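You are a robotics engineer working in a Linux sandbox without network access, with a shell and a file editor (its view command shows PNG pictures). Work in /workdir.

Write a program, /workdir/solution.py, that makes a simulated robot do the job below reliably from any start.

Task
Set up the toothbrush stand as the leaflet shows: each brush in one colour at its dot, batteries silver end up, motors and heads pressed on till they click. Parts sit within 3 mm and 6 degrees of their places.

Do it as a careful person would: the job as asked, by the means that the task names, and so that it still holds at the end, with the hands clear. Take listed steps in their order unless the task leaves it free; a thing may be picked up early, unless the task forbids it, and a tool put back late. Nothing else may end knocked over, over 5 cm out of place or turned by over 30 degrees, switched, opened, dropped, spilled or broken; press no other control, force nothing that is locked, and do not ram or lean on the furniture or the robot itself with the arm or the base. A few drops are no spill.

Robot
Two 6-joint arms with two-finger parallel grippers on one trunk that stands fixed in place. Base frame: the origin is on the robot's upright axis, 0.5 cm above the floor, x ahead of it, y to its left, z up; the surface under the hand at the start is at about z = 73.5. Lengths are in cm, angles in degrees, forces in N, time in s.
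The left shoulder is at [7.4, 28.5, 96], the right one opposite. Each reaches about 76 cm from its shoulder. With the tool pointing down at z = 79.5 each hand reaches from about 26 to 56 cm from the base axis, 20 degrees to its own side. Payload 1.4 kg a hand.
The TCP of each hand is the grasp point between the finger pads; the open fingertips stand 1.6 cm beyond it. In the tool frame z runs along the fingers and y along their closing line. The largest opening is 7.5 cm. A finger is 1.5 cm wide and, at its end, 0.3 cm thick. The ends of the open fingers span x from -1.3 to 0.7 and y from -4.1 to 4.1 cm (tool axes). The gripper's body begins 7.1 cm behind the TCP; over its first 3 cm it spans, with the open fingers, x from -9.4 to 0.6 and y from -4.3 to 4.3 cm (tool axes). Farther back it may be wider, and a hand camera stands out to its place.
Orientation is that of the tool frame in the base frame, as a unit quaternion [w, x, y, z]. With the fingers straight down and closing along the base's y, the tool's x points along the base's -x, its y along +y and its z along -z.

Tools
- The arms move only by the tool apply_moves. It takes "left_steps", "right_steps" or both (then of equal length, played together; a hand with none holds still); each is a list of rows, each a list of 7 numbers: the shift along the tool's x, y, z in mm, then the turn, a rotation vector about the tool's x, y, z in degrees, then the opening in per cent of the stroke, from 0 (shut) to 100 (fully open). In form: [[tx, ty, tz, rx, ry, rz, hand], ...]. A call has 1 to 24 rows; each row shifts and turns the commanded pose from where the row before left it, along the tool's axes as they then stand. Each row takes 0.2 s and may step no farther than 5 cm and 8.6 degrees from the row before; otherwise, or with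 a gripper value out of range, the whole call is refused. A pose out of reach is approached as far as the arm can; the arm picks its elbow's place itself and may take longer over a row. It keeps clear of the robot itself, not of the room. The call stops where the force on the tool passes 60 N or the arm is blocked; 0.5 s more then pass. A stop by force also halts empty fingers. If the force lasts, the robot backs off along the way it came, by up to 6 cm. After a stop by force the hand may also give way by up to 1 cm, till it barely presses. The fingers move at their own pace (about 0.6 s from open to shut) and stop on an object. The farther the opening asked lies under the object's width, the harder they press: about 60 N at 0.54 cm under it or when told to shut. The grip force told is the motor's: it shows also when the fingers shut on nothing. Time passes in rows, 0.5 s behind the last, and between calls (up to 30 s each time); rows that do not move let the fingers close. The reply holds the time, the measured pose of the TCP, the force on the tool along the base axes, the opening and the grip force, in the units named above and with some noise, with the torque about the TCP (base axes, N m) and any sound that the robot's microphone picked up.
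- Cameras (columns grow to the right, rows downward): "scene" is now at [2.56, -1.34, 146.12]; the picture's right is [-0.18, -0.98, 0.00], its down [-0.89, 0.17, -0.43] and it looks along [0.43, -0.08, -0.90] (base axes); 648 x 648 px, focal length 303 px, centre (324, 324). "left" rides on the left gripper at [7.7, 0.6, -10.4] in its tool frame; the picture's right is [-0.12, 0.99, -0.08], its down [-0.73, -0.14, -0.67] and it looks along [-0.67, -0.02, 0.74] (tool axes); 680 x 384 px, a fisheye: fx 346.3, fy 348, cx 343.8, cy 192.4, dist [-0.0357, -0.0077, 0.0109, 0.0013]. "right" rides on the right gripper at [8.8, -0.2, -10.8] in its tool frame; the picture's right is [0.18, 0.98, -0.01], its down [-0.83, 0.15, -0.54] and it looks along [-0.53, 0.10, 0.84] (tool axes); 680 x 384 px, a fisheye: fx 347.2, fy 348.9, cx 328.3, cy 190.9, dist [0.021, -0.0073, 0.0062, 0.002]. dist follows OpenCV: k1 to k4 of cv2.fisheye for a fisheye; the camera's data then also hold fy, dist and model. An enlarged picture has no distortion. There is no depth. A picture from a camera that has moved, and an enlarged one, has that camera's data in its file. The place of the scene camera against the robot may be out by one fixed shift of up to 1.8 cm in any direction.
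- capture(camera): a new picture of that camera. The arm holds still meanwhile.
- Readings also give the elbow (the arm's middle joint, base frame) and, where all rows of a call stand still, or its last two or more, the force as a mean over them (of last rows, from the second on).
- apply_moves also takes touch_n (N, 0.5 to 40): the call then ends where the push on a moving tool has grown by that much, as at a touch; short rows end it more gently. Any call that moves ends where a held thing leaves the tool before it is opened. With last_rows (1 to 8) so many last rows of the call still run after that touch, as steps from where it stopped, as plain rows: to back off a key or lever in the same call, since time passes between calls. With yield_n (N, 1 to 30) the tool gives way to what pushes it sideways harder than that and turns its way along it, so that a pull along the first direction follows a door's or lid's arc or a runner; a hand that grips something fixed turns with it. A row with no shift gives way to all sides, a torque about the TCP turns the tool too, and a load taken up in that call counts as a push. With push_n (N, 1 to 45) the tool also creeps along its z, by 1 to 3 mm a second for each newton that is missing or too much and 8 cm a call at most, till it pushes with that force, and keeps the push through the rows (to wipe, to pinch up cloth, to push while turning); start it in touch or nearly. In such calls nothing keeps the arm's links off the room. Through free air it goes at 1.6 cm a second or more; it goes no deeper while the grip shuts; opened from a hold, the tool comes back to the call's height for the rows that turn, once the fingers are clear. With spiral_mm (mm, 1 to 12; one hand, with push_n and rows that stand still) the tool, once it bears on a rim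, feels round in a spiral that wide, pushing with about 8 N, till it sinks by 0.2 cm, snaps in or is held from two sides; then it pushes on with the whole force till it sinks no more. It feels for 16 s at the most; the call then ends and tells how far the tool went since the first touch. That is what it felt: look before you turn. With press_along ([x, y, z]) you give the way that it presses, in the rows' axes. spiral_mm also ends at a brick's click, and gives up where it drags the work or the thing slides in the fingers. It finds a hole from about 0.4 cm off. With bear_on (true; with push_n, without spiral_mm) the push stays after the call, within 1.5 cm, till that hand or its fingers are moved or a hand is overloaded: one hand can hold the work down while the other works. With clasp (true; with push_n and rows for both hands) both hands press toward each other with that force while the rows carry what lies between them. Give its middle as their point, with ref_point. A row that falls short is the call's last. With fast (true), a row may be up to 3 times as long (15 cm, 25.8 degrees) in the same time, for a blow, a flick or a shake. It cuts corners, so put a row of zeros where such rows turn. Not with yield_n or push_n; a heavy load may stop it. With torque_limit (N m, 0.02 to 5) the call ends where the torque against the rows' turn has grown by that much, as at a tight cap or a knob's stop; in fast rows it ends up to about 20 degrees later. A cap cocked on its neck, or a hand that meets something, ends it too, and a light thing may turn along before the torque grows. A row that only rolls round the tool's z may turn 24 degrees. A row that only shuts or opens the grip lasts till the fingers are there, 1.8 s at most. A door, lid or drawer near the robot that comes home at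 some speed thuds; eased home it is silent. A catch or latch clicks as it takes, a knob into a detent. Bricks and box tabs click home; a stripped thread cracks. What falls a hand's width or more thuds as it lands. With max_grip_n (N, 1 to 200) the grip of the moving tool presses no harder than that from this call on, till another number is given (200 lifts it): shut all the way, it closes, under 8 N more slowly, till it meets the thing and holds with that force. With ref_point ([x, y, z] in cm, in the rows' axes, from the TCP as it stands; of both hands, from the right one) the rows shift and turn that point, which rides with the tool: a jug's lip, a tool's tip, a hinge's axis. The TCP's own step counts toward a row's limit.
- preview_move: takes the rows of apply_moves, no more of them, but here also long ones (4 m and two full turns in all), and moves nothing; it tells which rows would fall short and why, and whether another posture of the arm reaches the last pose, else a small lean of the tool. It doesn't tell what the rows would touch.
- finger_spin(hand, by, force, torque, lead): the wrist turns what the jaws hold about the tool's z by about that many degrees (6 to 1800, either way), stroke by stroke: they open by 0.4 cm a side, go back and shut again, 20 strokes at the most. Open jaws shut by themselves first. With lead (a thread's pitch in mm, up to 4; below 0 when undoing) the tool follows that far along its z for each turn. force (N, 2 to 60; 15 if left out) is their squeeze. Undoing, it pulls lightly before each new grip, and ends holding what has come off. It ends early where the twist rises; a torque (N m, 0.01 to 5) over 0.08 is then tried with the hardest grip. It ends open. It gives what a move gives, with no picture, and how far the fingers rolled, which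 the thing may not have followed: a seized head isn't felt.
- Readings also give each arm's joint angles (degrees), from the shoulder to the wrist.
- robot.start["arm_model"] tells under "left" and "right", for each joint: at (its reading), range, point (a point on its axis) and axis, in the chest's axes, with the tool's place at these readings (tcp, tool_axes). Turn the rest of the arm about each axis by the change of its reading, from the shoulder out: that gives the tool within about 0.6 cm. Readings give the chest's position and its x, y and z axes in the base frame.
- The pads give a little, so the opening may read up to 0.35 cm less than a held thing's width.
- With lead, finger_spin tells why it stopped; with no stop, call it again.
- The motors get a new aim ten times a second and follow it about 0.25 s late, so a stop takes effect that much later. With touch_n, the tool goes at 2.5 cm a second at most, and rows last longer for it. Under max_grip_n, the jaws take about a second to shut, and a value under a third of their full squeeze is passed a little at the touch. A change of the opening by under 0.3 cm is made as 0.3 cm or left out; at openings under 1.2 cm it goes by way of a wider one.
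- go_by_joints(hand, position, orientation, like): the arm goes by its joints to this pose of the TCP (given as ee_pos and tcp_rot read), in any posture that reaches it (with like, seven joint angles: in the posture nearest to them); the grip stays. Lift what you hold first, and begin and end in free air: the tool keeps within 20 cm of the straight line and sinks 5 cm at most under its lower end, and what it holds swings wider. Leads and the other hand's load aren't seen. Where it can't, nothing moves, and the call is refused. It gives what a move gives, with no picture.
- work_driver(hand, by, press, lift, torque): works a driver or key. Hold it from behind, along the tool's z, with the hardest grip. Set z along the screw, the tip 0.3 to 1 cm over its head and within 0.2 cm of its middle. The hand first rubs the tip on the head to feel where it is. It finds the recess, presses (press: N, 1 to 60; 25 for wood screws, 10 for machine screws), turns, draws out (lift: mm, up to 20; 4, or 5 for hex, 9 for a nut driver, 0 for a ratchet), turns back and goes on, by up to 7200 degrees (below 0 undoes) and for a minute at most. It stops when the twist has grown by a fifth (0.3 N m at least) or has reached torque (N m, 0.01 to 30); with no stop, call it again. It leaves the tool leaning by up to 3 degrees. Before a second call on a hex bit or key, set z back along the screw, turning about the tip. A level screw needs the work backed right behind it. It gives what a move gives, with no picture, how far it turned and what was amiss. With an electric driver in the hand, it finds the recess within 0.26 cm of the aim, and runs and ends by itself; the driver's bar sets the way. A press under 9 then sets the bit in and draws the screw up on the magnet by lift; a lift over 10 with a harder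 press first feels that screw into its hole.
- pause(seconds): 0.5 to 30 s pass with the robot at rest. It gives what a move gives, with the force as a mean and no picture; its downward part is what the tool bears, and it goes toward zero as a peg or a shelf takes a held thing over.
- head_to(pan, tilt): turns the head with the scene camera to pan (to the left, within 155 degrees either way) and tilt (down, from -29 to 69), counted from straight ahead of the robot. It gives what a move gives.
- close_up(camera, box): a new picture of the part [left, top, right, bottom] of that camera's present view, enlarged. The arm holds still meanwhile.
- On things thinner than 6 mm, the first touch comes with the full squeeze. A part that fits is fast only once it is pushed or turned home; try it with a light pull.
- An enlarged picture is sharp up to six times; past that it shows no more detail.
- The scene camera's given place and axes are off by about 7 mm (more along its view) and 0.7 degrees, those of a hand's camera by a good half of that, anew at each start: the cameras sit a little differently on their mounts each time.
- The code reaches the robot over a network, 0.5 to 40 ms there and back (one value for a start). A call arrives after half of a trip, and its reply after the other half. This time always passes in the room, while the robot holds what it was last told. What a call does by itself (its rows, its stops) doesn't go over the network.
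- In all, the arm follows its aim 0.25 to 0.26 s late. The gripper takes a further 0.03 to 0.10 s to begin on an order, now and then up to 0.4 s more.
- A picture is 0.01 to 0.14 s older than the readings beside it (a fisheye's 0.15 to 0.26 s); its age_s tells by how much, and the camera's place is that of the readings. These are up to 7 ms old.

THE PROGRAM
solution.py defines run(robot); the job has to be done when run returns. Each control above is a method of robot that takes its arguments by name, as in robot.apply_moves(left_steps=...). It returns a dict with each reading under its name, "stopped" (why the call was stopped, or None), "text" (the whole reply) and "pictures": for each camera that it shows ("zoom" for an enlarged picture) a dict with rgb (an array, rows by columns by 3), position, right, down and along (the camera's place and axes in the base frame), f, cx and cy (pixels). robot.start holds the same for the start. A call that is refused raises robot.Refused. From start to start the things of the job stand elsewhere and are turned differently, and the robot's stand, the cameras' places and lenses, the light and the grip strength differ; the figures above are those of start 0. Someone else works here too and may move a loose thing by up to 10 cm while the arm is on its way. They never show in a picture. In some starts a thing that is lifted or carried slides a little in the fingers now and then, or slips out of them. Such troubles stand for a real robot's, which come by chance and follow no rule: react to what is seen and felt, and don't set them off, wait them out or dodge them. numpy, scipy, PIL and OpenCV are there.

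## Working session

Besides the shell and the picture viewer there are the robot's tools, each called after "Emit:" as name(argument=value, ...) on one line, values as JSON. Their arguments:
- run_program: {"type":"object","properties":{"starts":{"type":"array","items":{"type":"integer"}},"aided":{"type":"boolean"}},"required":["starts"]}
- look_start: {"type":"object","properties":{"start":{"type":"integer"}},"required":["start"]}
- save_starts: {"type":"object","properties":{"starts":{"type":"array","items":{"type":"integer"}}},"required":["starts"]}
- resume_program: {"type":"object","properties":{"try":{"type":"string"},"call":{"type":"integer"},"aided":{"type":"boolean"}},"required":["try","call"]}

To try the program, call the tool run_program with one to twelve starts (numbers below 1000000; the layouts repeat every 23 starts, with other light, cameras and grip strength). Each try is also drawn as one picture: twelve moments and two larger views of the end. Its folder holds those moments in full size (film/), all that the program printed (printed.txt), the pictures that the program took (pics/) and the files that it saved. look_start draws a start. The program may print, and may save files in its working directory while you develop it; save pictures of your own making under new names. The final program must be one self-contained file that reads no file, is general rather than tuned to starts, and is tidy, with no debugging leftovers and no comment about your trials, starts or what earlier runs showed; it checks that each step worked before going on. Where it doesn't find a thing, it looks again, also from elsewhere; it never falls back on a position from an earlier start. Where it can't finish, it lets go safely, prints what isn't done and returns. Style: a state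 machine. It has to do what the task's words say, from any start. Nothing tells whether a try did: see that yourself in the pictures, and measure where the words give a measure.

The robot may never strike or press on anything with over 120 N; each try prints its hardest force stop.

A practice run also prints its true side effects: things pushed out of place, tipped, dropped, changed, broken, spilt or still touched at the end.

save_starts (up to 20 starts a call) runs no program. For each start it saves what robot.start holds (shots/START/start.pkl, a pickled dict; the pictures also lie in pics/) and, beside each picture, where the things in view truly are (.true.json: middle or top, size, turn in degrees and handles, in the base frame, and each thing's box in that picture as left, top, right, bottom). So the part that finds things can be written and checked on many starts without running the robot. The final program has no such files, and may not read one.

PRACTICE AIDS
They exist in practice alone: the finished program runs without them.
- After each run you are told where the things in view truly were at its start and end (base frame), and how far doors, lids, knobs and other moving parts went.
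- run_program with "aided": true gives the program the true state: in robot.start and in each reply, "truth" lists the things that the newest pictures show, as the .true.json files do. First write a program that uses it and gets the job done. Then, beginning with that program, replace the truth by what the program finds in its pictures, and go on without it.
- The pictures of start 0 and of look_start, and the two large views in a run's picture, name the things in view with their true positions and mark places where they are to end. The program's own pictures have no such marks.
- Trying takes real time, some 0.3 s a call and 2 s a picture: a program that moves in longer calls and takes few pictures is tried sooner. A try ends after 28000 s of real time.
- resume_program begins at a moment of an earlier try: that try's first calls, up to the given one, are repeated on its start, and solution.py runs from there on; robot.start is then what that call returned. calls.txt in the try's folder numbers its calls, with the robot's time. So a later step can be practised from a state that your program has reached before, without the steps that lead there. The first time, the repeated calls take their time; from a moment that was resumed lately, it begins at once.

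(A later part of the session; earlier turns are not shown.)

```bash
cd /workdir && cat src/h_plan.py src/k_job.py src/z_dbg.py; cat dev/t27.py
```

```text
# ---------------------------------------------------------------- planning

PINCHES = ((-0.4, 0.3, 0), (-0.3, 0.7, 0.15), (-0.1, 1.1, 0.5))    # tool x and z of a part's grip point, and a cost
HOVER = 5.0
REGRASP_COST = 3.5


class World:
    """All that is known to be on the table."""

    def __init__(self, stand):
        self.stand, self.leaflet, self.holder = stand, None, []
        self.parts = [Part(kind, colour) for colour, kinds in KINDS_OF.items() for kind in kinds
                      for _ in range(3 if kind is BATTERY else 1)]
        self.marks = []     # points where the table has been seen to bear something

    @property
    def table(self):
        return self.stand.pose[2, 3]

    def standing(self, but=None):
        """The parts whose places are known, and that no hand holds."""
        return [p for p in self.parts if p.state not in ("missing", "held") and p is not but]

    def column(self, socket):
        """The parts that have been put on one socket, from the bottom up."""
        return sorted((p for p in self.parts if p.socket == socket and p.state in ("placed", "home")),
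                      key=lambda p: p.kind.seat)

    def sockets_for(self, part):
        if part.kind is BATTERY:
            return [i for i in range(3) if [p.kind for p in self.column(i)] == [HANDLE]]
        if part.colour not in COLOURS:
            return [3 if part.kind is BEAKER else 4]
        socket = self.stand.colours.index(part.colour)
        below = [p for p in self.column(socket) if p.state == "home"]
        return [socket] if len(below) == (HANDLE, BATTERY, MOTOR, HEAD).index(part.kind) else []

    def home(self, part, socket):
        """The part's pose once it is home."""
        foot = self.stand.point([RINGS[socket][0], ROW_Y, part.kind.seat])
        for below in self.column(socket):
            if below.kind is not BATTERY and below is not part:
                foot = below.point((part.kind.seat - below.kind.seat) * UP)
        return frame(self.stand.pose[:3, :3], foot)

    def space(self, other=None, but=None):
        stand, space = self.stand, Space(self.table, other)
        space.box(stand.pose, stand.scale * np.array([30, 9.5, PLATE_TOP]))
        for x, _, outer, top in RINGS:
            space.cylinder(frame(p=stand.point([x, ROW_Y, 0])), stand.scale * outer, stand.scale * top)
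        for part in self.standing(but):
            space.part(part)
        for spot in self.holder:
            space.cylinder(frame(p=[*spot[:2], self.table]), 4, 2.2)
        if self.leaflet is not None:
            space.box(self.leaflet @ frame(about(1, LEAFLET_LEAN)) @ frame(p=[8, 0, 0]), (16, LEAFLET_WIDTH + 3, 37))
        low, high = np.min([*self.marks, (0, -38)], 0)[1] - 6, np.max([*self.marks, (0, 38)], 0)[1] + 6
        space.sides = low, high
        return space

    def spots(self, part):
        """Places on the table with room to set the part down, spread over the middle."""
        grid = np.array(list(itertools.product(range(24, 62, 2), range(-42, 43, 2))), float)
        inside = (np.c_[grid, np.ones(len(grid))] @ ConvexHull(self.marks).equations.T).max(1) < -1
        points = np.c_[grid, np.full(len(grid), self.table + 1)]
        room = self.space(but=part).distances(points, np.full(len(grid), 7.0)) + 7
        for spot in self.holder:
            room = np.minimum(room, np.linalg.norm(grid - spot[:2], axis=1) - 9)
        chosen = []
        for i in np.argsort(np.abs(grid[:, 1]) / 12 - room):
            if inside[i] and room[i] > 3 + part.kind.radius and all(norm(grid[i] - c) > 7 for c in chosen):
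                chosen.append(grid[i])
        return [np.r_[c, self.table] for c in chosen[:20]]


@dataclass
class Grasps:
    """Ways to hold a part. Those of one group are the same hold, since the part looks the same from them."""
    tool: np.ndarray    # the tool's poses in the part's axes
    pinch: np.ndarray   # the grip points in the tool's axes
    width: np.ndarray
    cost: np.ndarray
    group: np.ndarray

    @classmethod
    def every(cls, part):
        kind, rows, groups = part.kind, [], {}
        for (height, width, cost, spins), (x, z, price), angle in itertools.product(kind.grips, PINCHES, range(-135, 136, 5)):
            centre = part.scale * np.array([0, -0.35 if kind is HEAD and 0 in spins else 0, height])
            spins = np.array(spins or range(0, 360, 10))
            for spin, tool in zip(spins, frame(leaning(spins * DEG, angle * DEG), centre) @ frame(p=[-x, 0, -z])):
                group = groups.setdefault((height, z, angle, spin % kind.period if kind.period else 0), len(groups))
                rows.append((tool, (x, 0, z), part.scale * width, cost + price + abs(angle - 8) / 30, group))
        return cls(*map(np.array, zip(*rows)))

    @classmethod
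    def like(cls, part, hold, pinch, width):
        turns = frame(about(2, np.arange(0, 360, part.kind.period or 5) * DEG))
        n = len(turns)
        return cls(turns @ inv(hold), np.tile(pinch, (n, 1)), np.full(n, width), np.zeros(n), np.zeros(n, int))

    def rate(self, arm, space, pose, lift):
        """What it costs an arm to hold the part at a pose, and to rise from there, for each grasp."""
        T = pose @ self.tool
        q, room = arm.kin.inverse(T)
        room = np.minimum(room, arm.kin.inverse(shifted(T, lift * UP))[1] + 2 * DEG)
        ok = np.flatnonzero((room > 3 * DEG) & (np.abs(T[:, 2, 1]) < 0.4) & (np.abs(q[:, 0]) < 125 * DEG) & (T[:, 2, 2] < 0.1))
        costs = np.full(len(T), np.inf)
        for width in np.unique(self.width[ok]):
            i = ok[self.width[ok] == width]
            solids, floor, beyond = space.clearances(arm, q[i], min(width + 1.0, FULL_OPENING))
            cost = (0.5 / np.maximum(solids, 0.05) + 0.12 / np.maximum(floor, 0.02) + (7 * DEG / room[i]) ** 2
                    + 0.4 * np.maximum(beyond, 0) + 0.6 * q[i, 4] ** 2 + 0.08 * q[i, 5] ** 2)
            costs[i] = np.where((solids > 0.1) & (floor > 0.08), cost, np.inf)
        return costs

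    def best(self, costs):
        """For each grasp the least cost in its group."""
        least = np.full(self.group.max() + 1, np.inf)
        np.minimum.at(least, self.group, costs)
        return least[self.group]


@dataclass
class Transfer:
    """One arm takes a part and sets it down: at its place on the stand if socket is given, else on the table."""
    cost: float
    part: Part
    arm: Arm
    grasp: np.ndarray       # the tool in the part's axes, when it takes the part
    pinch: np.ndarray
    width: float
    goal: np.ndarray        # the part's pose when it is set down
    socket: object


def plan_transfer(world, part, arms, last=None):
    """The next leg of the cheapest way to bring the part home, or None. A leg that is under way is given as last."""
    every = Grasps.every(part)
    space = world.space(but=part)
    if part.state == "held":
        first = Grasps.like(part, last.arm.hold, last.pinch, last.width)
        takes = {last.arm: first.cost}
    else:
        first = every
        takes = {arm: first.rate(arm, space, part.pose, HOVER) + first.cost for arm in arms}
        if last:
            moved = np.linalg.norm((part.pose @ first.tool - last.arm.pose)[:, :3, :3], axis=(1, 2))
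            takes[last.arm] -= 0.8 * np.exp(-(moved / 0.3) ** 2)

    def leg(pose, socket, lift, then):
        best = None
        for arm, take in takes.items():
            if np.isfinite(take.min() + then):
                put = first.rate(arm, space, pose, lift)
                costs = take + (put if part.state == "placed" else first.best(put)) + then
                i = costs.argmin()
                j = i if part.state == "placed" else np.where(first.group == first.group[i], put, np.inf).argmin()
                if costs[i] < (best.cost if best else np.inf):
                    goal = pose @ first.tool[j] @ inv(first.tool[i])
                    best = Transfer(costs[i], part, arm, first.tool[i], first.pinch[i], first.width[i], goal, socket)
        return [best] if best else []

    sockets = [part.socket] if part.state == "placed" else world.sockets_for(part)
    homes = {s: shifted(world.home(part, s), part.scale * part.kind.drop * UP) for s in sockets}
    lift = part.kind.entry - part.kind.drop + 2.5
    options = [t for socket, pose in homes.items() for t in leg(pose, socket, lift, 0)]
    if homes and part.state != "placed" and min([t.cost for t in options] + [np.inf]) > REGRASP_COST + 2.5:
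        puts = {arm: every.cost + every.best(np.min([every.rate(arm, space, pose, lift) for pose in homes.values()], 0))
                for arm in arms}
        for spot in world.spots(part):
            poses = [frame(about(2, a * DEG), spot) for a in range(0, part.kind.period or 1, 45)]
            if not part.upright:
                poses += [lying(part, spot + part.scale * part.kind.radius * UP, a * DEG) for a in range(0, 360, 30)]
            for pose in poses:
                then = min((every.rate(arm, space, pose, HOVER) + puts[arm]).min() for arm in arms)
                if then + REGRASP_COST < min([t.cost for t in options] + [np.inf]):
                    options += leg(pose, None, HOVER, then + REGRASP_COST)
    return min(options, key=lambda t: t.cost, default=None)


# --------------------------------------------------------------- the job

class Job:
    def __init__(self, robot):
        self.robot = robot
        self.arms = [Arm(robot, side) for side in ("left", "right")]
        self.arms[0].other, self.arms[1].other = self.arms[::-1]
        self.views = []

    def blind_space(self, arm):
        space = Space(TABLE + 15, arm.other)
        space.box(frame(p=[63, 0, TABLE]), (22, 200, 30))
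        for y in (-60, 60):
            space.box(frame(p=[30, y, TABLE]), (100, 20, 80))
        return space

    def side_pose(self, arm, x, y, z, course, lean):
        return frame(leaning(arm.outward * course * DEG, lean * DEG), [x, arm.outward * y, z])

    def survey(self):
        for arm in self.arms:
            arm.follow([arm.kin.inverse(self.side_pose(arm, *REST))[0]])
            arm.anchor()
        scene = View(self.robot.capture(camera="scene")["pictures"]["scene"])
        scene.robot = [*TRUNK, *(arm.body() for arm in self.arms)]
        for arm in self.arms:
            for spot in SWEEP + (REST,):
                arm.follow([arm.kin.inverse(self.side_pose(arm, *spot))[0]], still=3)
                self.views.append(arm.look())
            fix_mount(arm, [v for v in self.views if v.arm is arm])
        self.stand = max((find_stand(v) for v in self.views), key=lambda found: found[0])[1]
        self.calibration = Calibration(self.arms, self.stand)
        for reach in (45, 20):
            self.calibration.sightings.clear()
            for view in self.views:
                view.remodel()
                spread = sight_stand(view, self.stand, reach=reach)
                if spread is not None:
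                    self.calibration.add(view, spread)
            self.calibration.solve()
        for arm in self.arms:
            space = self.blind_space(arm)
            q = outlooks(arm, self.stand.point(3 * UP), (26, 32, 38, 46, 56), (-20, -10, 0, 10, 20, 30, 40, 55), (-25, 0, 25))
            q = q[space.clearance(arm, q, FULL_OPENING) > 2]
            used = [s[1] for s in self.calibration.sightings if s[0] is arm] or [arm.joints]
            chosen = []
            for _ in range(6):
                chosen.append(q[np.linalg.norm((q[:, None] - (used + chosen)) * [2, 1.5, 1, 1, 1, 0.6], axis=2).min(1).argmax()])
            for goal in sorted(chosen, key=lambda c: c[5] * arm.outward):
                path = space.route(arm, goal)
                if path is None: log('no path'); continue
                arm.follow(path, still=3)
                view = arm.look(self.stand.point(3 * UP), 36)
                self.views.append(view)
                spread = sight_stand(view, self.stand, reach=30)
                if spread is not None:
                    self.calibration.add(view, spread)
            arm.follow(space.route(arm, arm.kin.inverse(self.side_pose(arm, *REST))[0]))
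        self.calibration.solve()
        self.scene = scene


REST = (26, 32, 97, -80, 15)
SWEEP = ((33, 13, 96, -55, 5), (37, 18, 101, -15, 25), (38, 30, 101, 25, 25), (32, 30, 96, 0, 3), (33, 32, 96, 65, 12), (27, 32, 96, 105, 20))


def outlooks(arm, point, reaches, leans, asides=(0,), tilt=28):
    """True postures from which the hand's camera has the point in the open part of its view."""
    course, lean, reach, aside = (g.ravel() for g in np.meshgrid(np.arange(-180, 180, 15), leans, reaches, asides))
    R = leaning(course * DEG, lean * DEG)
    ray = (about(1, -tilt * DEG) @ about(0, aside * DEG))[..., 2]
    T = frame(R, point - (R @ (arm.mount[:3, 3] + reach[:, None] * ray)[..., None])[..., 0])
    q, room = arm.kin.inverse(T)
    return q[(room > 3 * DEG) & (np.abs(q[:, 0]) < 110 * DEG)]


def run(robot):
    robot = Recorder(robot)  #DBG
    job = Job(robot)
    robot.job = job  #DBG
    job.survey()
    checkpoint(job, True)  #DBG


import pickle, time
np.set_printoptions(precision=2, suppress=True, linewidth=200)
DBG = dict(n=0, file=None, t0=time.time())


def log(*a):
    if DBG['file'] is None:
        DBG['file'] = open('log.txt', 'w')
    print('[%d]' % DBG['n'], *[('%.2f' % x if isinstance(x, float) else x) for x in a], file=DBG['file'], flush=True)


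class Recorder:
    def __init__(s, robot):
        s.r, s.start, s.Refused = robot, robot.start, robot.Refused
        s.f = None if getattr(robot, '__dict__', {}).get('replay') else open('rec.pkl', 'wb')
        DBG['rec'] = s
        s.rec('start', {}, robot.start)

    def rec(s, name, k, r):
        if s.f:
            d = None if r is None else dict(r, pictures={c: {a: b for a, b in p.items() if a != 'rgb'} for c, p in r['pictures'].items()})
            pickle.dump(dict(n=DBG['n'], name=name, k=k, r=d), s.f); s.f.flush()

    def __getattr__(s, name):
        def call(**k):
            DBG['n'] += 1
            try: r = getattr(s.r, name)(**k)
            except s.Refused as e:
                log('REFUSED', name, str(e)[:200]); s.rec(name, k, None); raise
            s.rec(name, k, r)
            extra = [l for l in r['text'].split('\n') if l and not l.startswith(('left_', 'right_', 'time_s', 'chest', 'head pan')) and 'joints allow' not in l]
            if name not in ('capture', 'close_up') and (extra or r['stopped']): log('REPLY', r['stopped'], extra)
            return r
        return call


class JobPickler(pickle.Pickler):
    def persistent_id(s, o):
        if isinstance(o, Recorder): return 'robot'
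        if isinstance(o, Kind): return o.name.upper()
        if isinstance(o, type) and globals().get(o.__name__) is o and o.__name__ not in ('Rotation', 'ConvexHull'): return o.__name__

    def reducer_override(s, o):
        if isinstance(o, View):
            d = dict(o.__dict__, levels={}, paints=None, open=None, dark=None)
            return (object.__new__, (type(o),), d)
        if type(o).__name__ in globals() and globals()[type(o).__name__] is type(o):
            return (object.__new__, (type(o),), dict(o.__dict__))
        return NotImplemented


class JobUnpickler(pickle.Unpickler):
    def persistent_load(s, k):
        return s.robot if k == 'robot' else globals()[k]


def checkpoint(job, last=False):
    with open('job.pkl' if last else 'ck_%d.pkl' % DBG['n'], 'wb') as f:
        JobPickler(f, 4).dump(job)


def restore(path, robot=None):
    with open(path, 'rb') as f:
        u = JobUnpickler(f); u.robot = robot
        return u.load()
exec(open('/workdir/dev/lib.py').read())
quiet(); base=restore('/workdir/dev/j0/job.pkl'); arms=base.arms
for a in arms: a.set_errors(ERROR_MEAN)
def world_of(s):
    t=truth(s)['toothbrush stand']; k=t['size'][0]/30
    w=World(Stand(list(COLOURS),frame(about(2,t['yaw']*DEG),[*t['centre'][:2],t['foot_top_z'][0]]),k))
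    if os.path.exists('/workdir/dev/j%d/job.pkl'%s): w.leaflet=restore('/workdir/dev/j%d/job.pkl'%s).leaflet
    for kind,c,m,yaw,tilt in true_parts(s):
        p=next(p for p in w.parts if p.kind is kind and p.colour==c and p.state=='missing'); p.scale=k; p.state='loose'
        R=about(2,yaw*DEG)@(about(1,90*DEG) if tilt>45 else np.eye(3)); p.pose=frame(R,m-k*kind.length/2*R[:,2]); w.marks.append(m[:2])
        if kind is HEAD: w.holder.append(m)
    w.marks+=list(w.stand.point(corners(30,9.5,0))[:,:2])
    return w
if __name__=='__main__':
  for s in map(int,sys.argv[1:]):
    w=world_of(s); out=[]; t0=time.time()
    for step in STEPS:
        for _ in range(8):
            todo=[p for p in w.parts if p.kind in step and p.state in('loose','placed')]
            if not todo: break
            T=[t for t in(plan_transfer(w,p,arms) for p in todo) if t]
            if not T:
                out.append('NONE:%s%s'%(todo[0],todo[0].middle[:2].round())); p=todo[0]; sk=(w.sockets_for(p) or [0])[0]; p.pose=w.home(p,sk); p.socket=sk; p.state='home'; continue
            t=min(T,key=lambda t:t.cost); p=t.part; g=math.acos(-t.grasp[2,2])/DEG*np.sign(-t.grasp[2,0]+1e-9)
            if t.cost>3 or t.socket is None: out.append('%s%s%.0f/%.0f%s'%(p.kind.name[:2],t.arm.side[0].upper(),g,t.cost,'' if t.socket is not None else '>' if t.goal[2,2]>.9 else '>_'))
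            p.pose=t.goal
            if t.socket is not None: p.pose=w.home(p,t.socket); p.socket=t.socket; p.state='placed' if p.kind.clicks and abs(g-8)>25 and p.state=='loose' else 'home'
    print(s,'%.0fs'%(time.time()-t0),*out)
```

```bash
cd /workdir && cat src/b_vision.py
```

```text
# ------------------------------------------------------------------ shapes

PAINT = {"table": (140, 140, 140), "red": (190, 40, 38), "green": (48, 135, 52), "blue": (42, 90, 180),
         "yellow": (205, 155, 28), "teal": (32, 145, 135), "white": (225, 225, 220),
         "silver": (185, 185, 185), "black": (42, 42, 42), "robot": (62, 62, 62), "grey": (125, 125, 128),
         "steel": (140, 140, 140)}
PAINT_ID = {name: i for i, name in enumerate(PAINT)}
LINEAR = ((np.arange(256) / 255) ** 2.2).astype(np.float32)


def tone(light):
    """Log colour, in which brightness and colour cast only add a constant."""
    return np.log(light + 0.004) / 2.2


PAINT_LOG = tone(LINEAR[np.array(list(PAINT.values()))])
PAINT_LIGHT = PAINT_LOG.mean(1)
PAINT_HUE = PAINT_LOG - PAINT_LIGHT[:, None]


def oval(a, b, h, count=16):
    phi = np.arange(count) * 2 * math.pi / count
    return np.stack([a * np.cos(phi), b * np.sin(phi), h + 0 * phi], 1)


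class Lathe:
    """A surface of revolution. The profile runs (radius, height, paint) with the material on its left."""

    def __init__(self, profile, at=None):
        self.at = np.eye(4) if at is None else at
        self.back = inv(self.at)
        self.pts = np.array([p[:2] for p in profile], float)
        self.paint = np.array([PAINT_ID[p[2]] for p in profile[:-1]])
        run = np.diff(self.pts, axis=0)
        self.length = np.linalg.norm(run, axis=1)
        self.run = run / self.length[:, None]
        self.normal = np.stack([self.run[:, 1], -self.run[:, 0]], 1)
        low, high = self.pts[:, 1].min(), self.pts[:, 1].max()
        self.middle = apply(self.at, [0, 0, (low + high) / 2])
        self.reach = math.hypot(self.pts[:, 0].max(), (high - low) / 2)
        self.lumps = [(apply(self.at, np.vstack([oval(a[0], *a), oval(b[0], *b)])), paint)
                      for a, b, paint in zip(self.pts, self.pts[1:], self.paint) if b[1] > a[1] + 0.2]

    def edges(self, eye, step):
        """Points and tangents on the lines that an eye would see as edges, hidden or not."""
        e = apply(self.back, eye)
        rho, toward = math.hypot(e[0], e[1]), math.atan2(e[1], e[0])
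        points, tangents = [np.zeros((0, 3))], [np.zeros((0, 3))]
        last = len(self.paint) - 1
        for i, (r, h) in enumerate(self.pts):
            if r < 1e-3:
                continue
            count = max(8, 4 * round(math.pi * r / step / 2))
            phi = toward + (np.arange(count) + 0.5) * 2 * math.pi / count
            a, b = max(i - 1, 0), min(i, last)
            fa, fb = (n[0] * (rho * np.cos(phi - toward) - r) + n[1] * (e[2] - h) > 0
                      for n in self.normal[[a, b]])
            sharp = self.paint[a] != self.paint[b] or self.normal[a] @ self.run[b] < -0.8 or last == 0
            phi = phi[(fa | fb) if sharp else (fa != fb)]
            points.append(np.stack([r * np.cos(phi), r * np.sin(phi), h + 0 * phi], 1))
            tangents.append(np.stack([-np.sin(phi), np.cos(phi), 0 * phi], 1))
        for (r, h), n, run, length in zip(self.pts, self.normal, self.run, self.length):
            count = round(length / step)
            if abs(n[0]) * rho < 1e-3 or count == 0:
                continue
            c = (r - n[1] * (e[2] - h) / n[0]) / rho
            if abs(c) < 0.98 and n[0] > 0:
                t = (np.arange(count)[:, None] + 0.5) * length / count
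                for phi in (toward + math.acos(c), toward - math.acos(c)):
                    way = run[0] * heading(phi) + run[1] * UP
                    points.append(r * heading(phi) + h * UP + t * way)
                    tangents.append(np.tile(way, (count, 1)))
        return apply(self.at, np.vstack(points)), np.vstack(tangents) @ self.at[:3, :3].T

    def cast(self, eye, rays):
        """Distance, paint and surface normal where each ray first meets the surface."""
        e, d = apply(self.back, eye), rays @ self.at[:3, :3]
        nr, nh = self.normal.T
        r0, h0 = self.pts[:-1].T
        k = nr * r0 + nh * (h0 - e[2])
        dd, ed, dz = (d[:, :2] ** 2).sum(1)[:, None], (d[:, :2] @ e[:2])[:, None], d[:, 2:]
        ee = e[:2] @ e[:2]
        a = nr * nr * dd - (nh * dz) ** 2
        b = nr * nr * ed + k * nh * dz
        disc = b * b - a * (nr * nr * ee - k * k)
        root = np.sqrt(np.maximum(disc, 0))
        a = np.where(np.abs(a) < 1e-12, 1e-12, a)
        best = np.full(a.shape, np.inf)
        for t in ((-b - root) / a, (-b + root) / a):
            dr = np.sqrt(np.maximum(ee + t * (2 * ed + t * dd), 0)) - r0
            dh = e[2] + t * dz - h0
            along = dr * self.run[:, 0] + dh * self.run[:, 1]
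            ok = (t > 0) & (along >= 0) & (along <= self.length) & (np.abs(dr * nr + dh * nh) < 1e-4)
            best = np.where(ok & (t < best), t, best)
        which = best.argmin(1)
        t = best[np.arange(len(d)), which]
        out = unit(e[:2] + np.where(np.isfinite(t), t, 0)[:, None] * d[:, :2])
        return t, self.paint[which], np.c_[out * nr[which, None], nh[which]] @ self.at[:3, :3].T


class Hull:
    """A convex solid of one paint."""

    def __init__(self, points, paint, creases=False):
        self.pts = np.array(points, float)
        hull = ConvexHull(self.pts)
        self.planes, self.paint = hull.equations, PAINT_ID[paint]
        pairs = [(f, g, *np.delete(hull.simplices[f], k)) for f in range(len(self.planes))
                 for k, g in enumerate(hull.neighbors[f]) if f < g]
        self.pairs = np.array(pairs)
        bend = (self.planes[self.pairs[:, 0], :3] * self.planes[self.pairs[:, 1], :3]).sum(1)
        self.sharp = (bend < 0.6) & creases
        self.middle = (self.pts.min(0) + self.pts.max(0)) / 2
        self.reach = np.linalg.norm(self.pts - self.middle, axis=1).max()
        self.lumps = [(self.pts, self.paint)]

    def edges(self, eye, step):
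        front = self.planes[:, :3] @ eye + self.planes[:, 3] > 0
        fa, fb = front[self.pairs[:, 0]], front[self.pairs[:, 1]]
        points, tangents = [np.zeros((0, 3))], [np.zeros((0, 3))]
        for i, j in self.pairs[(fa != fb) | (fa & self.sharp), 2:]:
            run = self.pts[j] - self.pts[i]
            count = round(norm(run) / step + 0.2)
            points.append(self.pts[i] + (np.arange(count)[:, None] + 0.5) / max(count, 1) * run)
            tangents.append(np.tile(unit(run), (count, 1)))
        return np.vstack(points), np.vstack(tangents)

    def cast(self, eye, rays):
        slope = rays @ self.planes[:, :3].T
        slope = np.where(np.abs(slope) < 1e-12, 1e-12, slope)
        t = -(self.planes[:, :3] @ eye + self.planes[:, 3]) / slope
        enter = np.where(slope < 0, t, -np.inf)
        which = enter.argmax(1)
        near, far = enter.max(1), np.where(slope > 0, t, np.inf).min(1)
        return (np.where((near < far) & (near > 0), near, np.inf), np.full(len(rays), self.paint),
                self.planes[which, :3])


class Body:
    """Shapes at a pose, at some scale."""

    def __init__(self, shapes, pose, scale=1.0):
        self.shapes, self.pose, self.scale = shapes, pose, scale

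    def point(self, local):
        return apply(self.pose, np.asarray(local, float) * self.scale)

    def local(self, P):
        return apply(inv(self.pose), P) / self.scale

    def edges(self, eye, step):
        found = [s.edges(self.local(eye), step / self.scale) for s in self.shapes]
        return self.point(np.vstack([f[0] for f in found])), np.vstack([f[1] for f in found]) @ self.pose[:3, :3].T


def cast(bodies, eye, rays):
    """For each ray: distance, paint, upward part of the normal and index of the body that it meets."""
    depth = np.full(len(rays), np.inf)
    paint, level, owner = np.zeros(len(rays), int), np.ones(len(rays)), np.full(len(rays), -1)
    for k, body in enumerate(bodies):
        e, d = body.local(eye), rays @ body.pose[:3, :3]
        for shape in body.shapes:
            m = shape.middle - e
            near = np.flatnonzero(m @ m - np.maximum(d @ m, 0) ** 2 < shape.reach ** 2)
            if len(near):
                t, p, n = shape.cast(e, d[near])
                first = t * body.scale < depth[near]
                i = near[first]
                depth[i], paint[i], owner[i] = t[first] * body.scale, p[first], k
                level[i] = n[first] @ body.pose[2, :3]
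    return depth, paint, level, owner


# ---------------------------------------------------------------- pictures

def camera_pose(picture):
    u, _, vt = np.linalg.svd(np.array([picture["right"], picture["down"], picture["along"]]).T)
    return frame(u @ vt, picture["position"])


class View:
    """A picture with its lens and the best known pose of its camera."""

    def __init__(self, picture, pose=None):
        self.rgb = picture["rgb"]
        self.size = np.array(self.rgb.shape[1::-1])
        self.f = np.array([picture["f"], picture.get("fy", picture["f"])], float)
        self.centre = np.array([picture["cx"], picture["cy"]]) - 0.5
        self.dist = picture.get("dist") if picture.get("model") == "fisheye" else None
        self.pose = camera_pose(picture) if pose is None else pose
        self.levels, self.robot = {}, []
        self.paints = self.open = self.dark = None

    @property
    def eye(self):
        return self.pose[:3, 3]

    @property
    def screens(self):
        """The bodies of the robot that stood in the picture."""
        return self.robot

    def bent(self, theta):
        k, t = self.dist, theta * theta
        return theta * (1 + t * (k[0] + t * (k[1] + t * (k[2] + t * k[3]))))

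    def project(self, P):
        c = (np.asarray(P, float) - self.eye) @ self.pose[:3, :3]
        if self.dist is None:
            return c[..., :2] / np.maximum(c[..., 2:], 1e-3) * self.f + self.centre
        r = np.maximum(np.linalg.norm(c[..., :2], axis=-1, keepdims=True), 1e-9)
        return c[..., :2] / r * self.bent(np.arctan2(r, c[..., 2:])) * self.f + self.centre

    def rays(self, uv):
        m = (np.asarray(uv, float) - self.centre) / self.f
        if self.dist is None:
            return unit(np.concatenate([m, np.ones_like(m[..., :1])], -1)) @ self.pose[:3, :3].T
        r = np.maximum(np.linalg.norm(m, axis=-1, keepdims=True), 1e-9)
        table = np.linspace(0, 1.4, 400)
        theta = np.interp(r, self.bent(table), table)
        return np.concatenate([m / r * np.sin(theta), np.cos(theta)], -1) @ self.pose[:3, :3].T

    def on_level(self, uv, z):
        d = self.rays(uv)
        return self.eye + d * (z - self.eye[2]) / np.minimum(d[..., 2:], -1e-3)

    def inside(self, uv, margin=0):
        return ((uv >= margin) & (uv <= self.size - 1 - margin)).all(-1)

    def pixel_size(self, P):
        """The length that one pixel covers at the point P."""
        side = unit(np.cross(P - self.eye, self.pose[:3, 1]))
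        return 0.01 / max(norm(self.project(P + 0.01 * side) - self.project(P)), 1e-6)

    def level(self, k):
        """The smoothed picture in linear light at 1/k of its size."""
        if k not in self.levels:
            image = LINEAR[self.rgb]
            if k > 1:
                h, w = image.shape[0] // k, image.shape[1] // k
                image = cv2.resize(image[:h * k, :w * k], (w, h), interpolation=cv2.INTER_AREA)
            self.levels[k] = cv2.GaussianBlur(image, (0, 0), 0.8 if k == 1 else 0.6)
        return self.levels[k]

    def sample(self, uv, k=1):
        at = ((uv + 0.5) / k - 0.5).astype(np.float32)
        flat = at.reshape(len(at), -1, 2)
        got = cv2.remap(self.level(k), flat, None, cv2.INTER_LINEAR, borderMode=cv2.BORDER_REPLICATE)
        return got.reshape(*uv.shape[:-1], 3)


class Outline:
    """The edges of one body that a view should show, each with the step in colour expected across it."""

    def __init__(self, view, body, others=(), spacing=6.0, side=1.5, clear=5.0):
        self.view, self.body = view, body
        pixel = view.pixel_size(body.point(body.shapes[0].middle))
        P, T = body.edges(view.eye, spacing * pixel)
        index = np.flatnonzero(view.inside(view.project(P), 3))
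        P, T = P[index], T[index]
        uv = view.project(P)
        t = unit(view.project(P + 0.01 * T) - uv)
        n = np.stack([-t[:, 1], t[:, 0]], 1)
        steps = np.array([side, -side, clear, -clear])[:, None, None]
        rays = np.vstack([unit(P - view.eye), view.rays(uv + steps * n).reshape(-1, 3)])
        depth, paint, level, owner = (a.reshape(5, -1) for a in cast([body, *others], view.eye, rays))
        away = np.linalg.norm(P - view.eye, axis=1)
        seen = (depth[0] > away - 0.06) & ~((owner[1:] > 0) & (depth[1:] < away - 0.15)).any(0)
        seen &= (owner[1:3] == 0).any(0)
        hue = PAINT_HUE[paint[1]] - PAINT_HUE[paint[2]]
        shade = PAINT_LIGHT[paint] + 0.3 * np.maximum(level, 0)
        light = shade[1] - shade[2] + 0.1 * np.clip(np.minimum(depth[2], 1e3) - np.minimum(depth[1], 1e3), -1, 1)
        size = np.linalg.norm(hue, axis=1)
        tinted = size > 0.3
        seen &= tinted | (np.abs(light) > 0.04) | (paint[1] != paint[2])
        probe = np.where(tinted[:, None], hue / np.maximum(size, 0.3)[:, None] ** 2, np.sign(light)[:, None] / 3)
        self.index, self.P, self.normal = index[seen], P[seen], n[seen]
        self.tinted, self.probe = tinted[seen], probe[seen].astype(np.float32)
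        self.either = np.where(tinted | (np.abs(light) > 0.5), 0.0, np.where(paint[1] == paint[2], 0.25, 0.7))[seen]
        self.knee = np.where(tinted, 0.3, np.clip(0.2 * np.abs(light), 0.04, 0.2))[seen]
        self.paints = paint[1:3, seen].T

    def strength(self, step):
        """How much steps in log colour, of shape (edges, n, 3), look like the expected ones: 0 to 1."""
        g = np.einsum("ijk,ik->ij", step, self.probe)
        g = np.maximum(g, -self.either[:, None] * g) / self.knee[:, None]
        return g * g / (1 + g * g), g

    def scores(self, uv, k):
        """The mean strength for each of many placements; uv has the shape (edges, placements, 2)."""
        across = 1.2 * k * self.normal[:, None]
        step = tone(self.view.sample(uv + across, k)) - tone(self.view.sample(uv - across, k))
        return (self.strength(step)[0] * self.view.inside(uv)).mean(0)

    def match(self, k, reach):
        """The offset along each normal to the best edge within reach pixels, and its strength."""
        count = math.ceil(reach / k * 2) + 4
        offsets = np.arange(-count, count + 1) * k / 2
        line = self.view.project(self.P)[:, None] + offsets[:, None] * self.normal[:, None]
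        along = self.normal[:, None, ::-1] * [1.5 * k, -1.5 * k]
        rgb = sum(self.view.sample(line + s * along, k) for s in (-1, 0, 1)) / 3
        tones = tone(rgb)
        power, g = self.strength(tones[:, 4:] - tones[:, :-4])
        offsets = offsets[2:-2]
        peak = np.zeros_like(g, bool)
        peak[:, 1:-1] = (g[:, 1:-1] >= g[:, :-2]) & (g[:, 1:-1] > g[:, 2:])
        merit = peak * np.sqrt(power * g) * np.exp(-(offsets / reach) ** 2)
        rows, best = np.arange(len(g)), merit.argmax(1)
        step = rgb[:, 4:] - rgb[:, :-4]
        slope = np.einsum("ijk,ik->ij", step, step[rows, best])
        top = np.where(np.abs(np.arange(len(offsets)) - best[:, None]) <= 2, slope, -1).argmax(1)
        top = np.clip(top, 1, len(offsets) - 2)
        a, b, c = slope[rows, top - 1], slope[rows, top], slope[rows, top + 1]
        fine = np.clip((c - a) / np.maximum(2 * (2 * b - a - c), 1e-6), -1, 1)
        return offsets[top] + fine * k / 2, power[rows, best] * peak[rows, best]

    def gradient(self):
        """Pixels along each normal for a shift of the edge's point."""
        base = self.view.project(self.P)
        return np.stack([((self.view.project(self.P + 0.01 * e) - base) * self.normal).sum(1) / 0.01
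                         for e in np.eye(3)], 1)


# ----------------------------------------------------------------- fitting

def leeway(shift, turn, axes=None):
    """The information matrix of a pose known to within shift (cm) and turn (degrees) along some axes."""
    sigma = np.r_[np.broadcast_to(shift, 3), np.broadcast_to(turn, 3) * DEG]
    A = np.kron(np.eye(2), np.eye(3) if axes is None else axes)
    return A @ np.diag(sigma ** -2.0) @ A.T


def best_shift(outlines, reach, k):
    """The shift in pixels, within reach, that lays the outlines best on their picture, and its score."""
    ticks = np.arange(-round(reach / k), round(reach / k) + 1) * float(k)
    grid = np.stack(np.meshgrid(ticks, ticks), -1).reshape(-1, 2)
    outlines = [o for o in outlines if len(o.P)]
    if not outlines:
        return np.zeros(2), 0.0
    score = sum(len(o.P) * o.scores(o.view.project(o.P)[:, None] + grid, k) for o in outlines)
    score /= sum(len(o.P) for o in outlines)
    best = (score * (1 - 0.15 * (grid ** 2).sum(1) / reach ** 2)).argmax()
    return grid[best], float(score[best])


def aim_view(view, bodies, others, reach, k):
    """Turns the view's camera so that the bodies fall on their edges; reach is in pixels."""
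    outlines = [Outline(view, b, [o for o in (*bodies, *others) if o is not b], 2.5 * k, 0.8 * k) for b in bodies]
    shift, score = best_shift(outlines, reach, k)
    if score > 0:
        uv = view.project(np.vstack([o.P for o in outlines])).mean(0)
        view.pose = frame(turn_onto(view.rays(uv + shift), view.rays(uv)) @ view.pose[:3, :3], view.eye)
    return score


def aim_body(view, body, others, reach, k):
    """Shifts the body across the line of sight so that it falls on its edges."""
    outline = Outline(view, body, others, 2.0 * k, 0.8 * k)
    shift, score = best_shift([outline], reach, k)
    if score > 0:
        middle = outline.P.mean(0)
        seen = view.eye + view.rays(view.project(middle) + shift) * norm(middle - view.eye)
        body.pose = shifted(body.pose, seen - middle)
    return score


def narrowing(view, point, reach):
    """Stages (coarseness, reach in pixels) for a fit that starts up to reach (cm) off at a point."""
    pixel = view.pixel_size(point)
    last = 2.0 if pixel > 0.03 else 4.0
    return [(max(1, round(r / 2.7)), r) for r in np.geomspace(max(reach / pixel, last + 1), last, 4)] + [(round(last / 2), last)]


class Fit:
    """Lays bodies on their edges in some views, by moving the bodies and cameras that are set free."""

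    def __init__(self):
        self.free, self.pairs = [], []
        self.support, self.cover = {}, None

    def loosen(self, item, information, prior=None):
        self.free.append((item, item.pose.copy() if prior is None else prior, information))
        return self

    def watch(self, view, bodies, others=()):
        for body in bodies:
            self.pairs.append((view, body, [o for o in (*bodies, *others) if o is not body]))
        return self

    def solve(self, stages=((4, 12), (2, 6), (2, 4), (1, 3), (1, 2))):
        slot = {id(item): 6 * i for i, (item, _, _) in enumerate(self.free)}
        for k, reach in stages:
            rows, offsets, powers, spans = [np.zeros((0, 6 * len(self.free)))], [[]], [[]], []
            for view, body, others in self.pairs:
                outline = Outline(view, body, others, spacing=3.0 + 1.5 * k, side=0.7 + 0.6 * k)
                spans.append((body, len(outline.P)))
                if not len(outline.P):
                    continue
                offset, power = outline.match(k, reach)
                g = outline.gradient()
                J = np.zeros((len(g), 6 * len(self.free)))
                for item, sign in ((body, 1), (view, -1)):
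                    if id(item) in slot:
                        J[:, slot[id(item)]:][:, :6] = sign * np.c_[g, np.cross(outline.P - item.pose[:3, 3], g)]
                rows.append(J)
                offsets.append(offset)
                powers.append(power)
            J, offset, power = np.vstack(rows), np.concatenate(offsets), np.concatenate(powers)
            prior = block_diag(*[info for _, _, info in self.free])
            pull = prior @ np.concatenate([difference(at, item.pose) for item, at, _ in self.free])
            x = np.zeros(len(pull))
            for width in np.geomspace(0.7 * reach, 0.5 * k, 6):
                w = power / (1 + ((offset - J @ x) / width) ** 2) ** 1.5 / (1.0 * k) ** 2
                H = (J.T * w) @ J + prior
                x = np.linalg.solve(H, (J.T * w) @ offset + pull)
            for item, _, _ in self.free:
                item.pose = nudged(item.pose, x[slot[id(item)]:][:6])
        self.cover = np.linalg.inv(H)
        good = (np.abs(offset - J @ x) < 1.1 * k) & (power > 0.3)
        self.support, start = {}, 0
        for body, count in spans:
            self.support[id(body)] = self.support.get(id(body), 0) + np.array([good[start:start + count].sum(), count])
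            start += count
        return self

    def share(self, body):
        """The share of the body's expected edges that the pictures bear out."""
        good, count = self.support[id(body)]
        return good / max(count, 15)

    def spread(self, item):
        i = 6 * [id(f[0]) for f in self.free].index(id(item))
        return self.cover[i:i + 6, i:i + 6]
```

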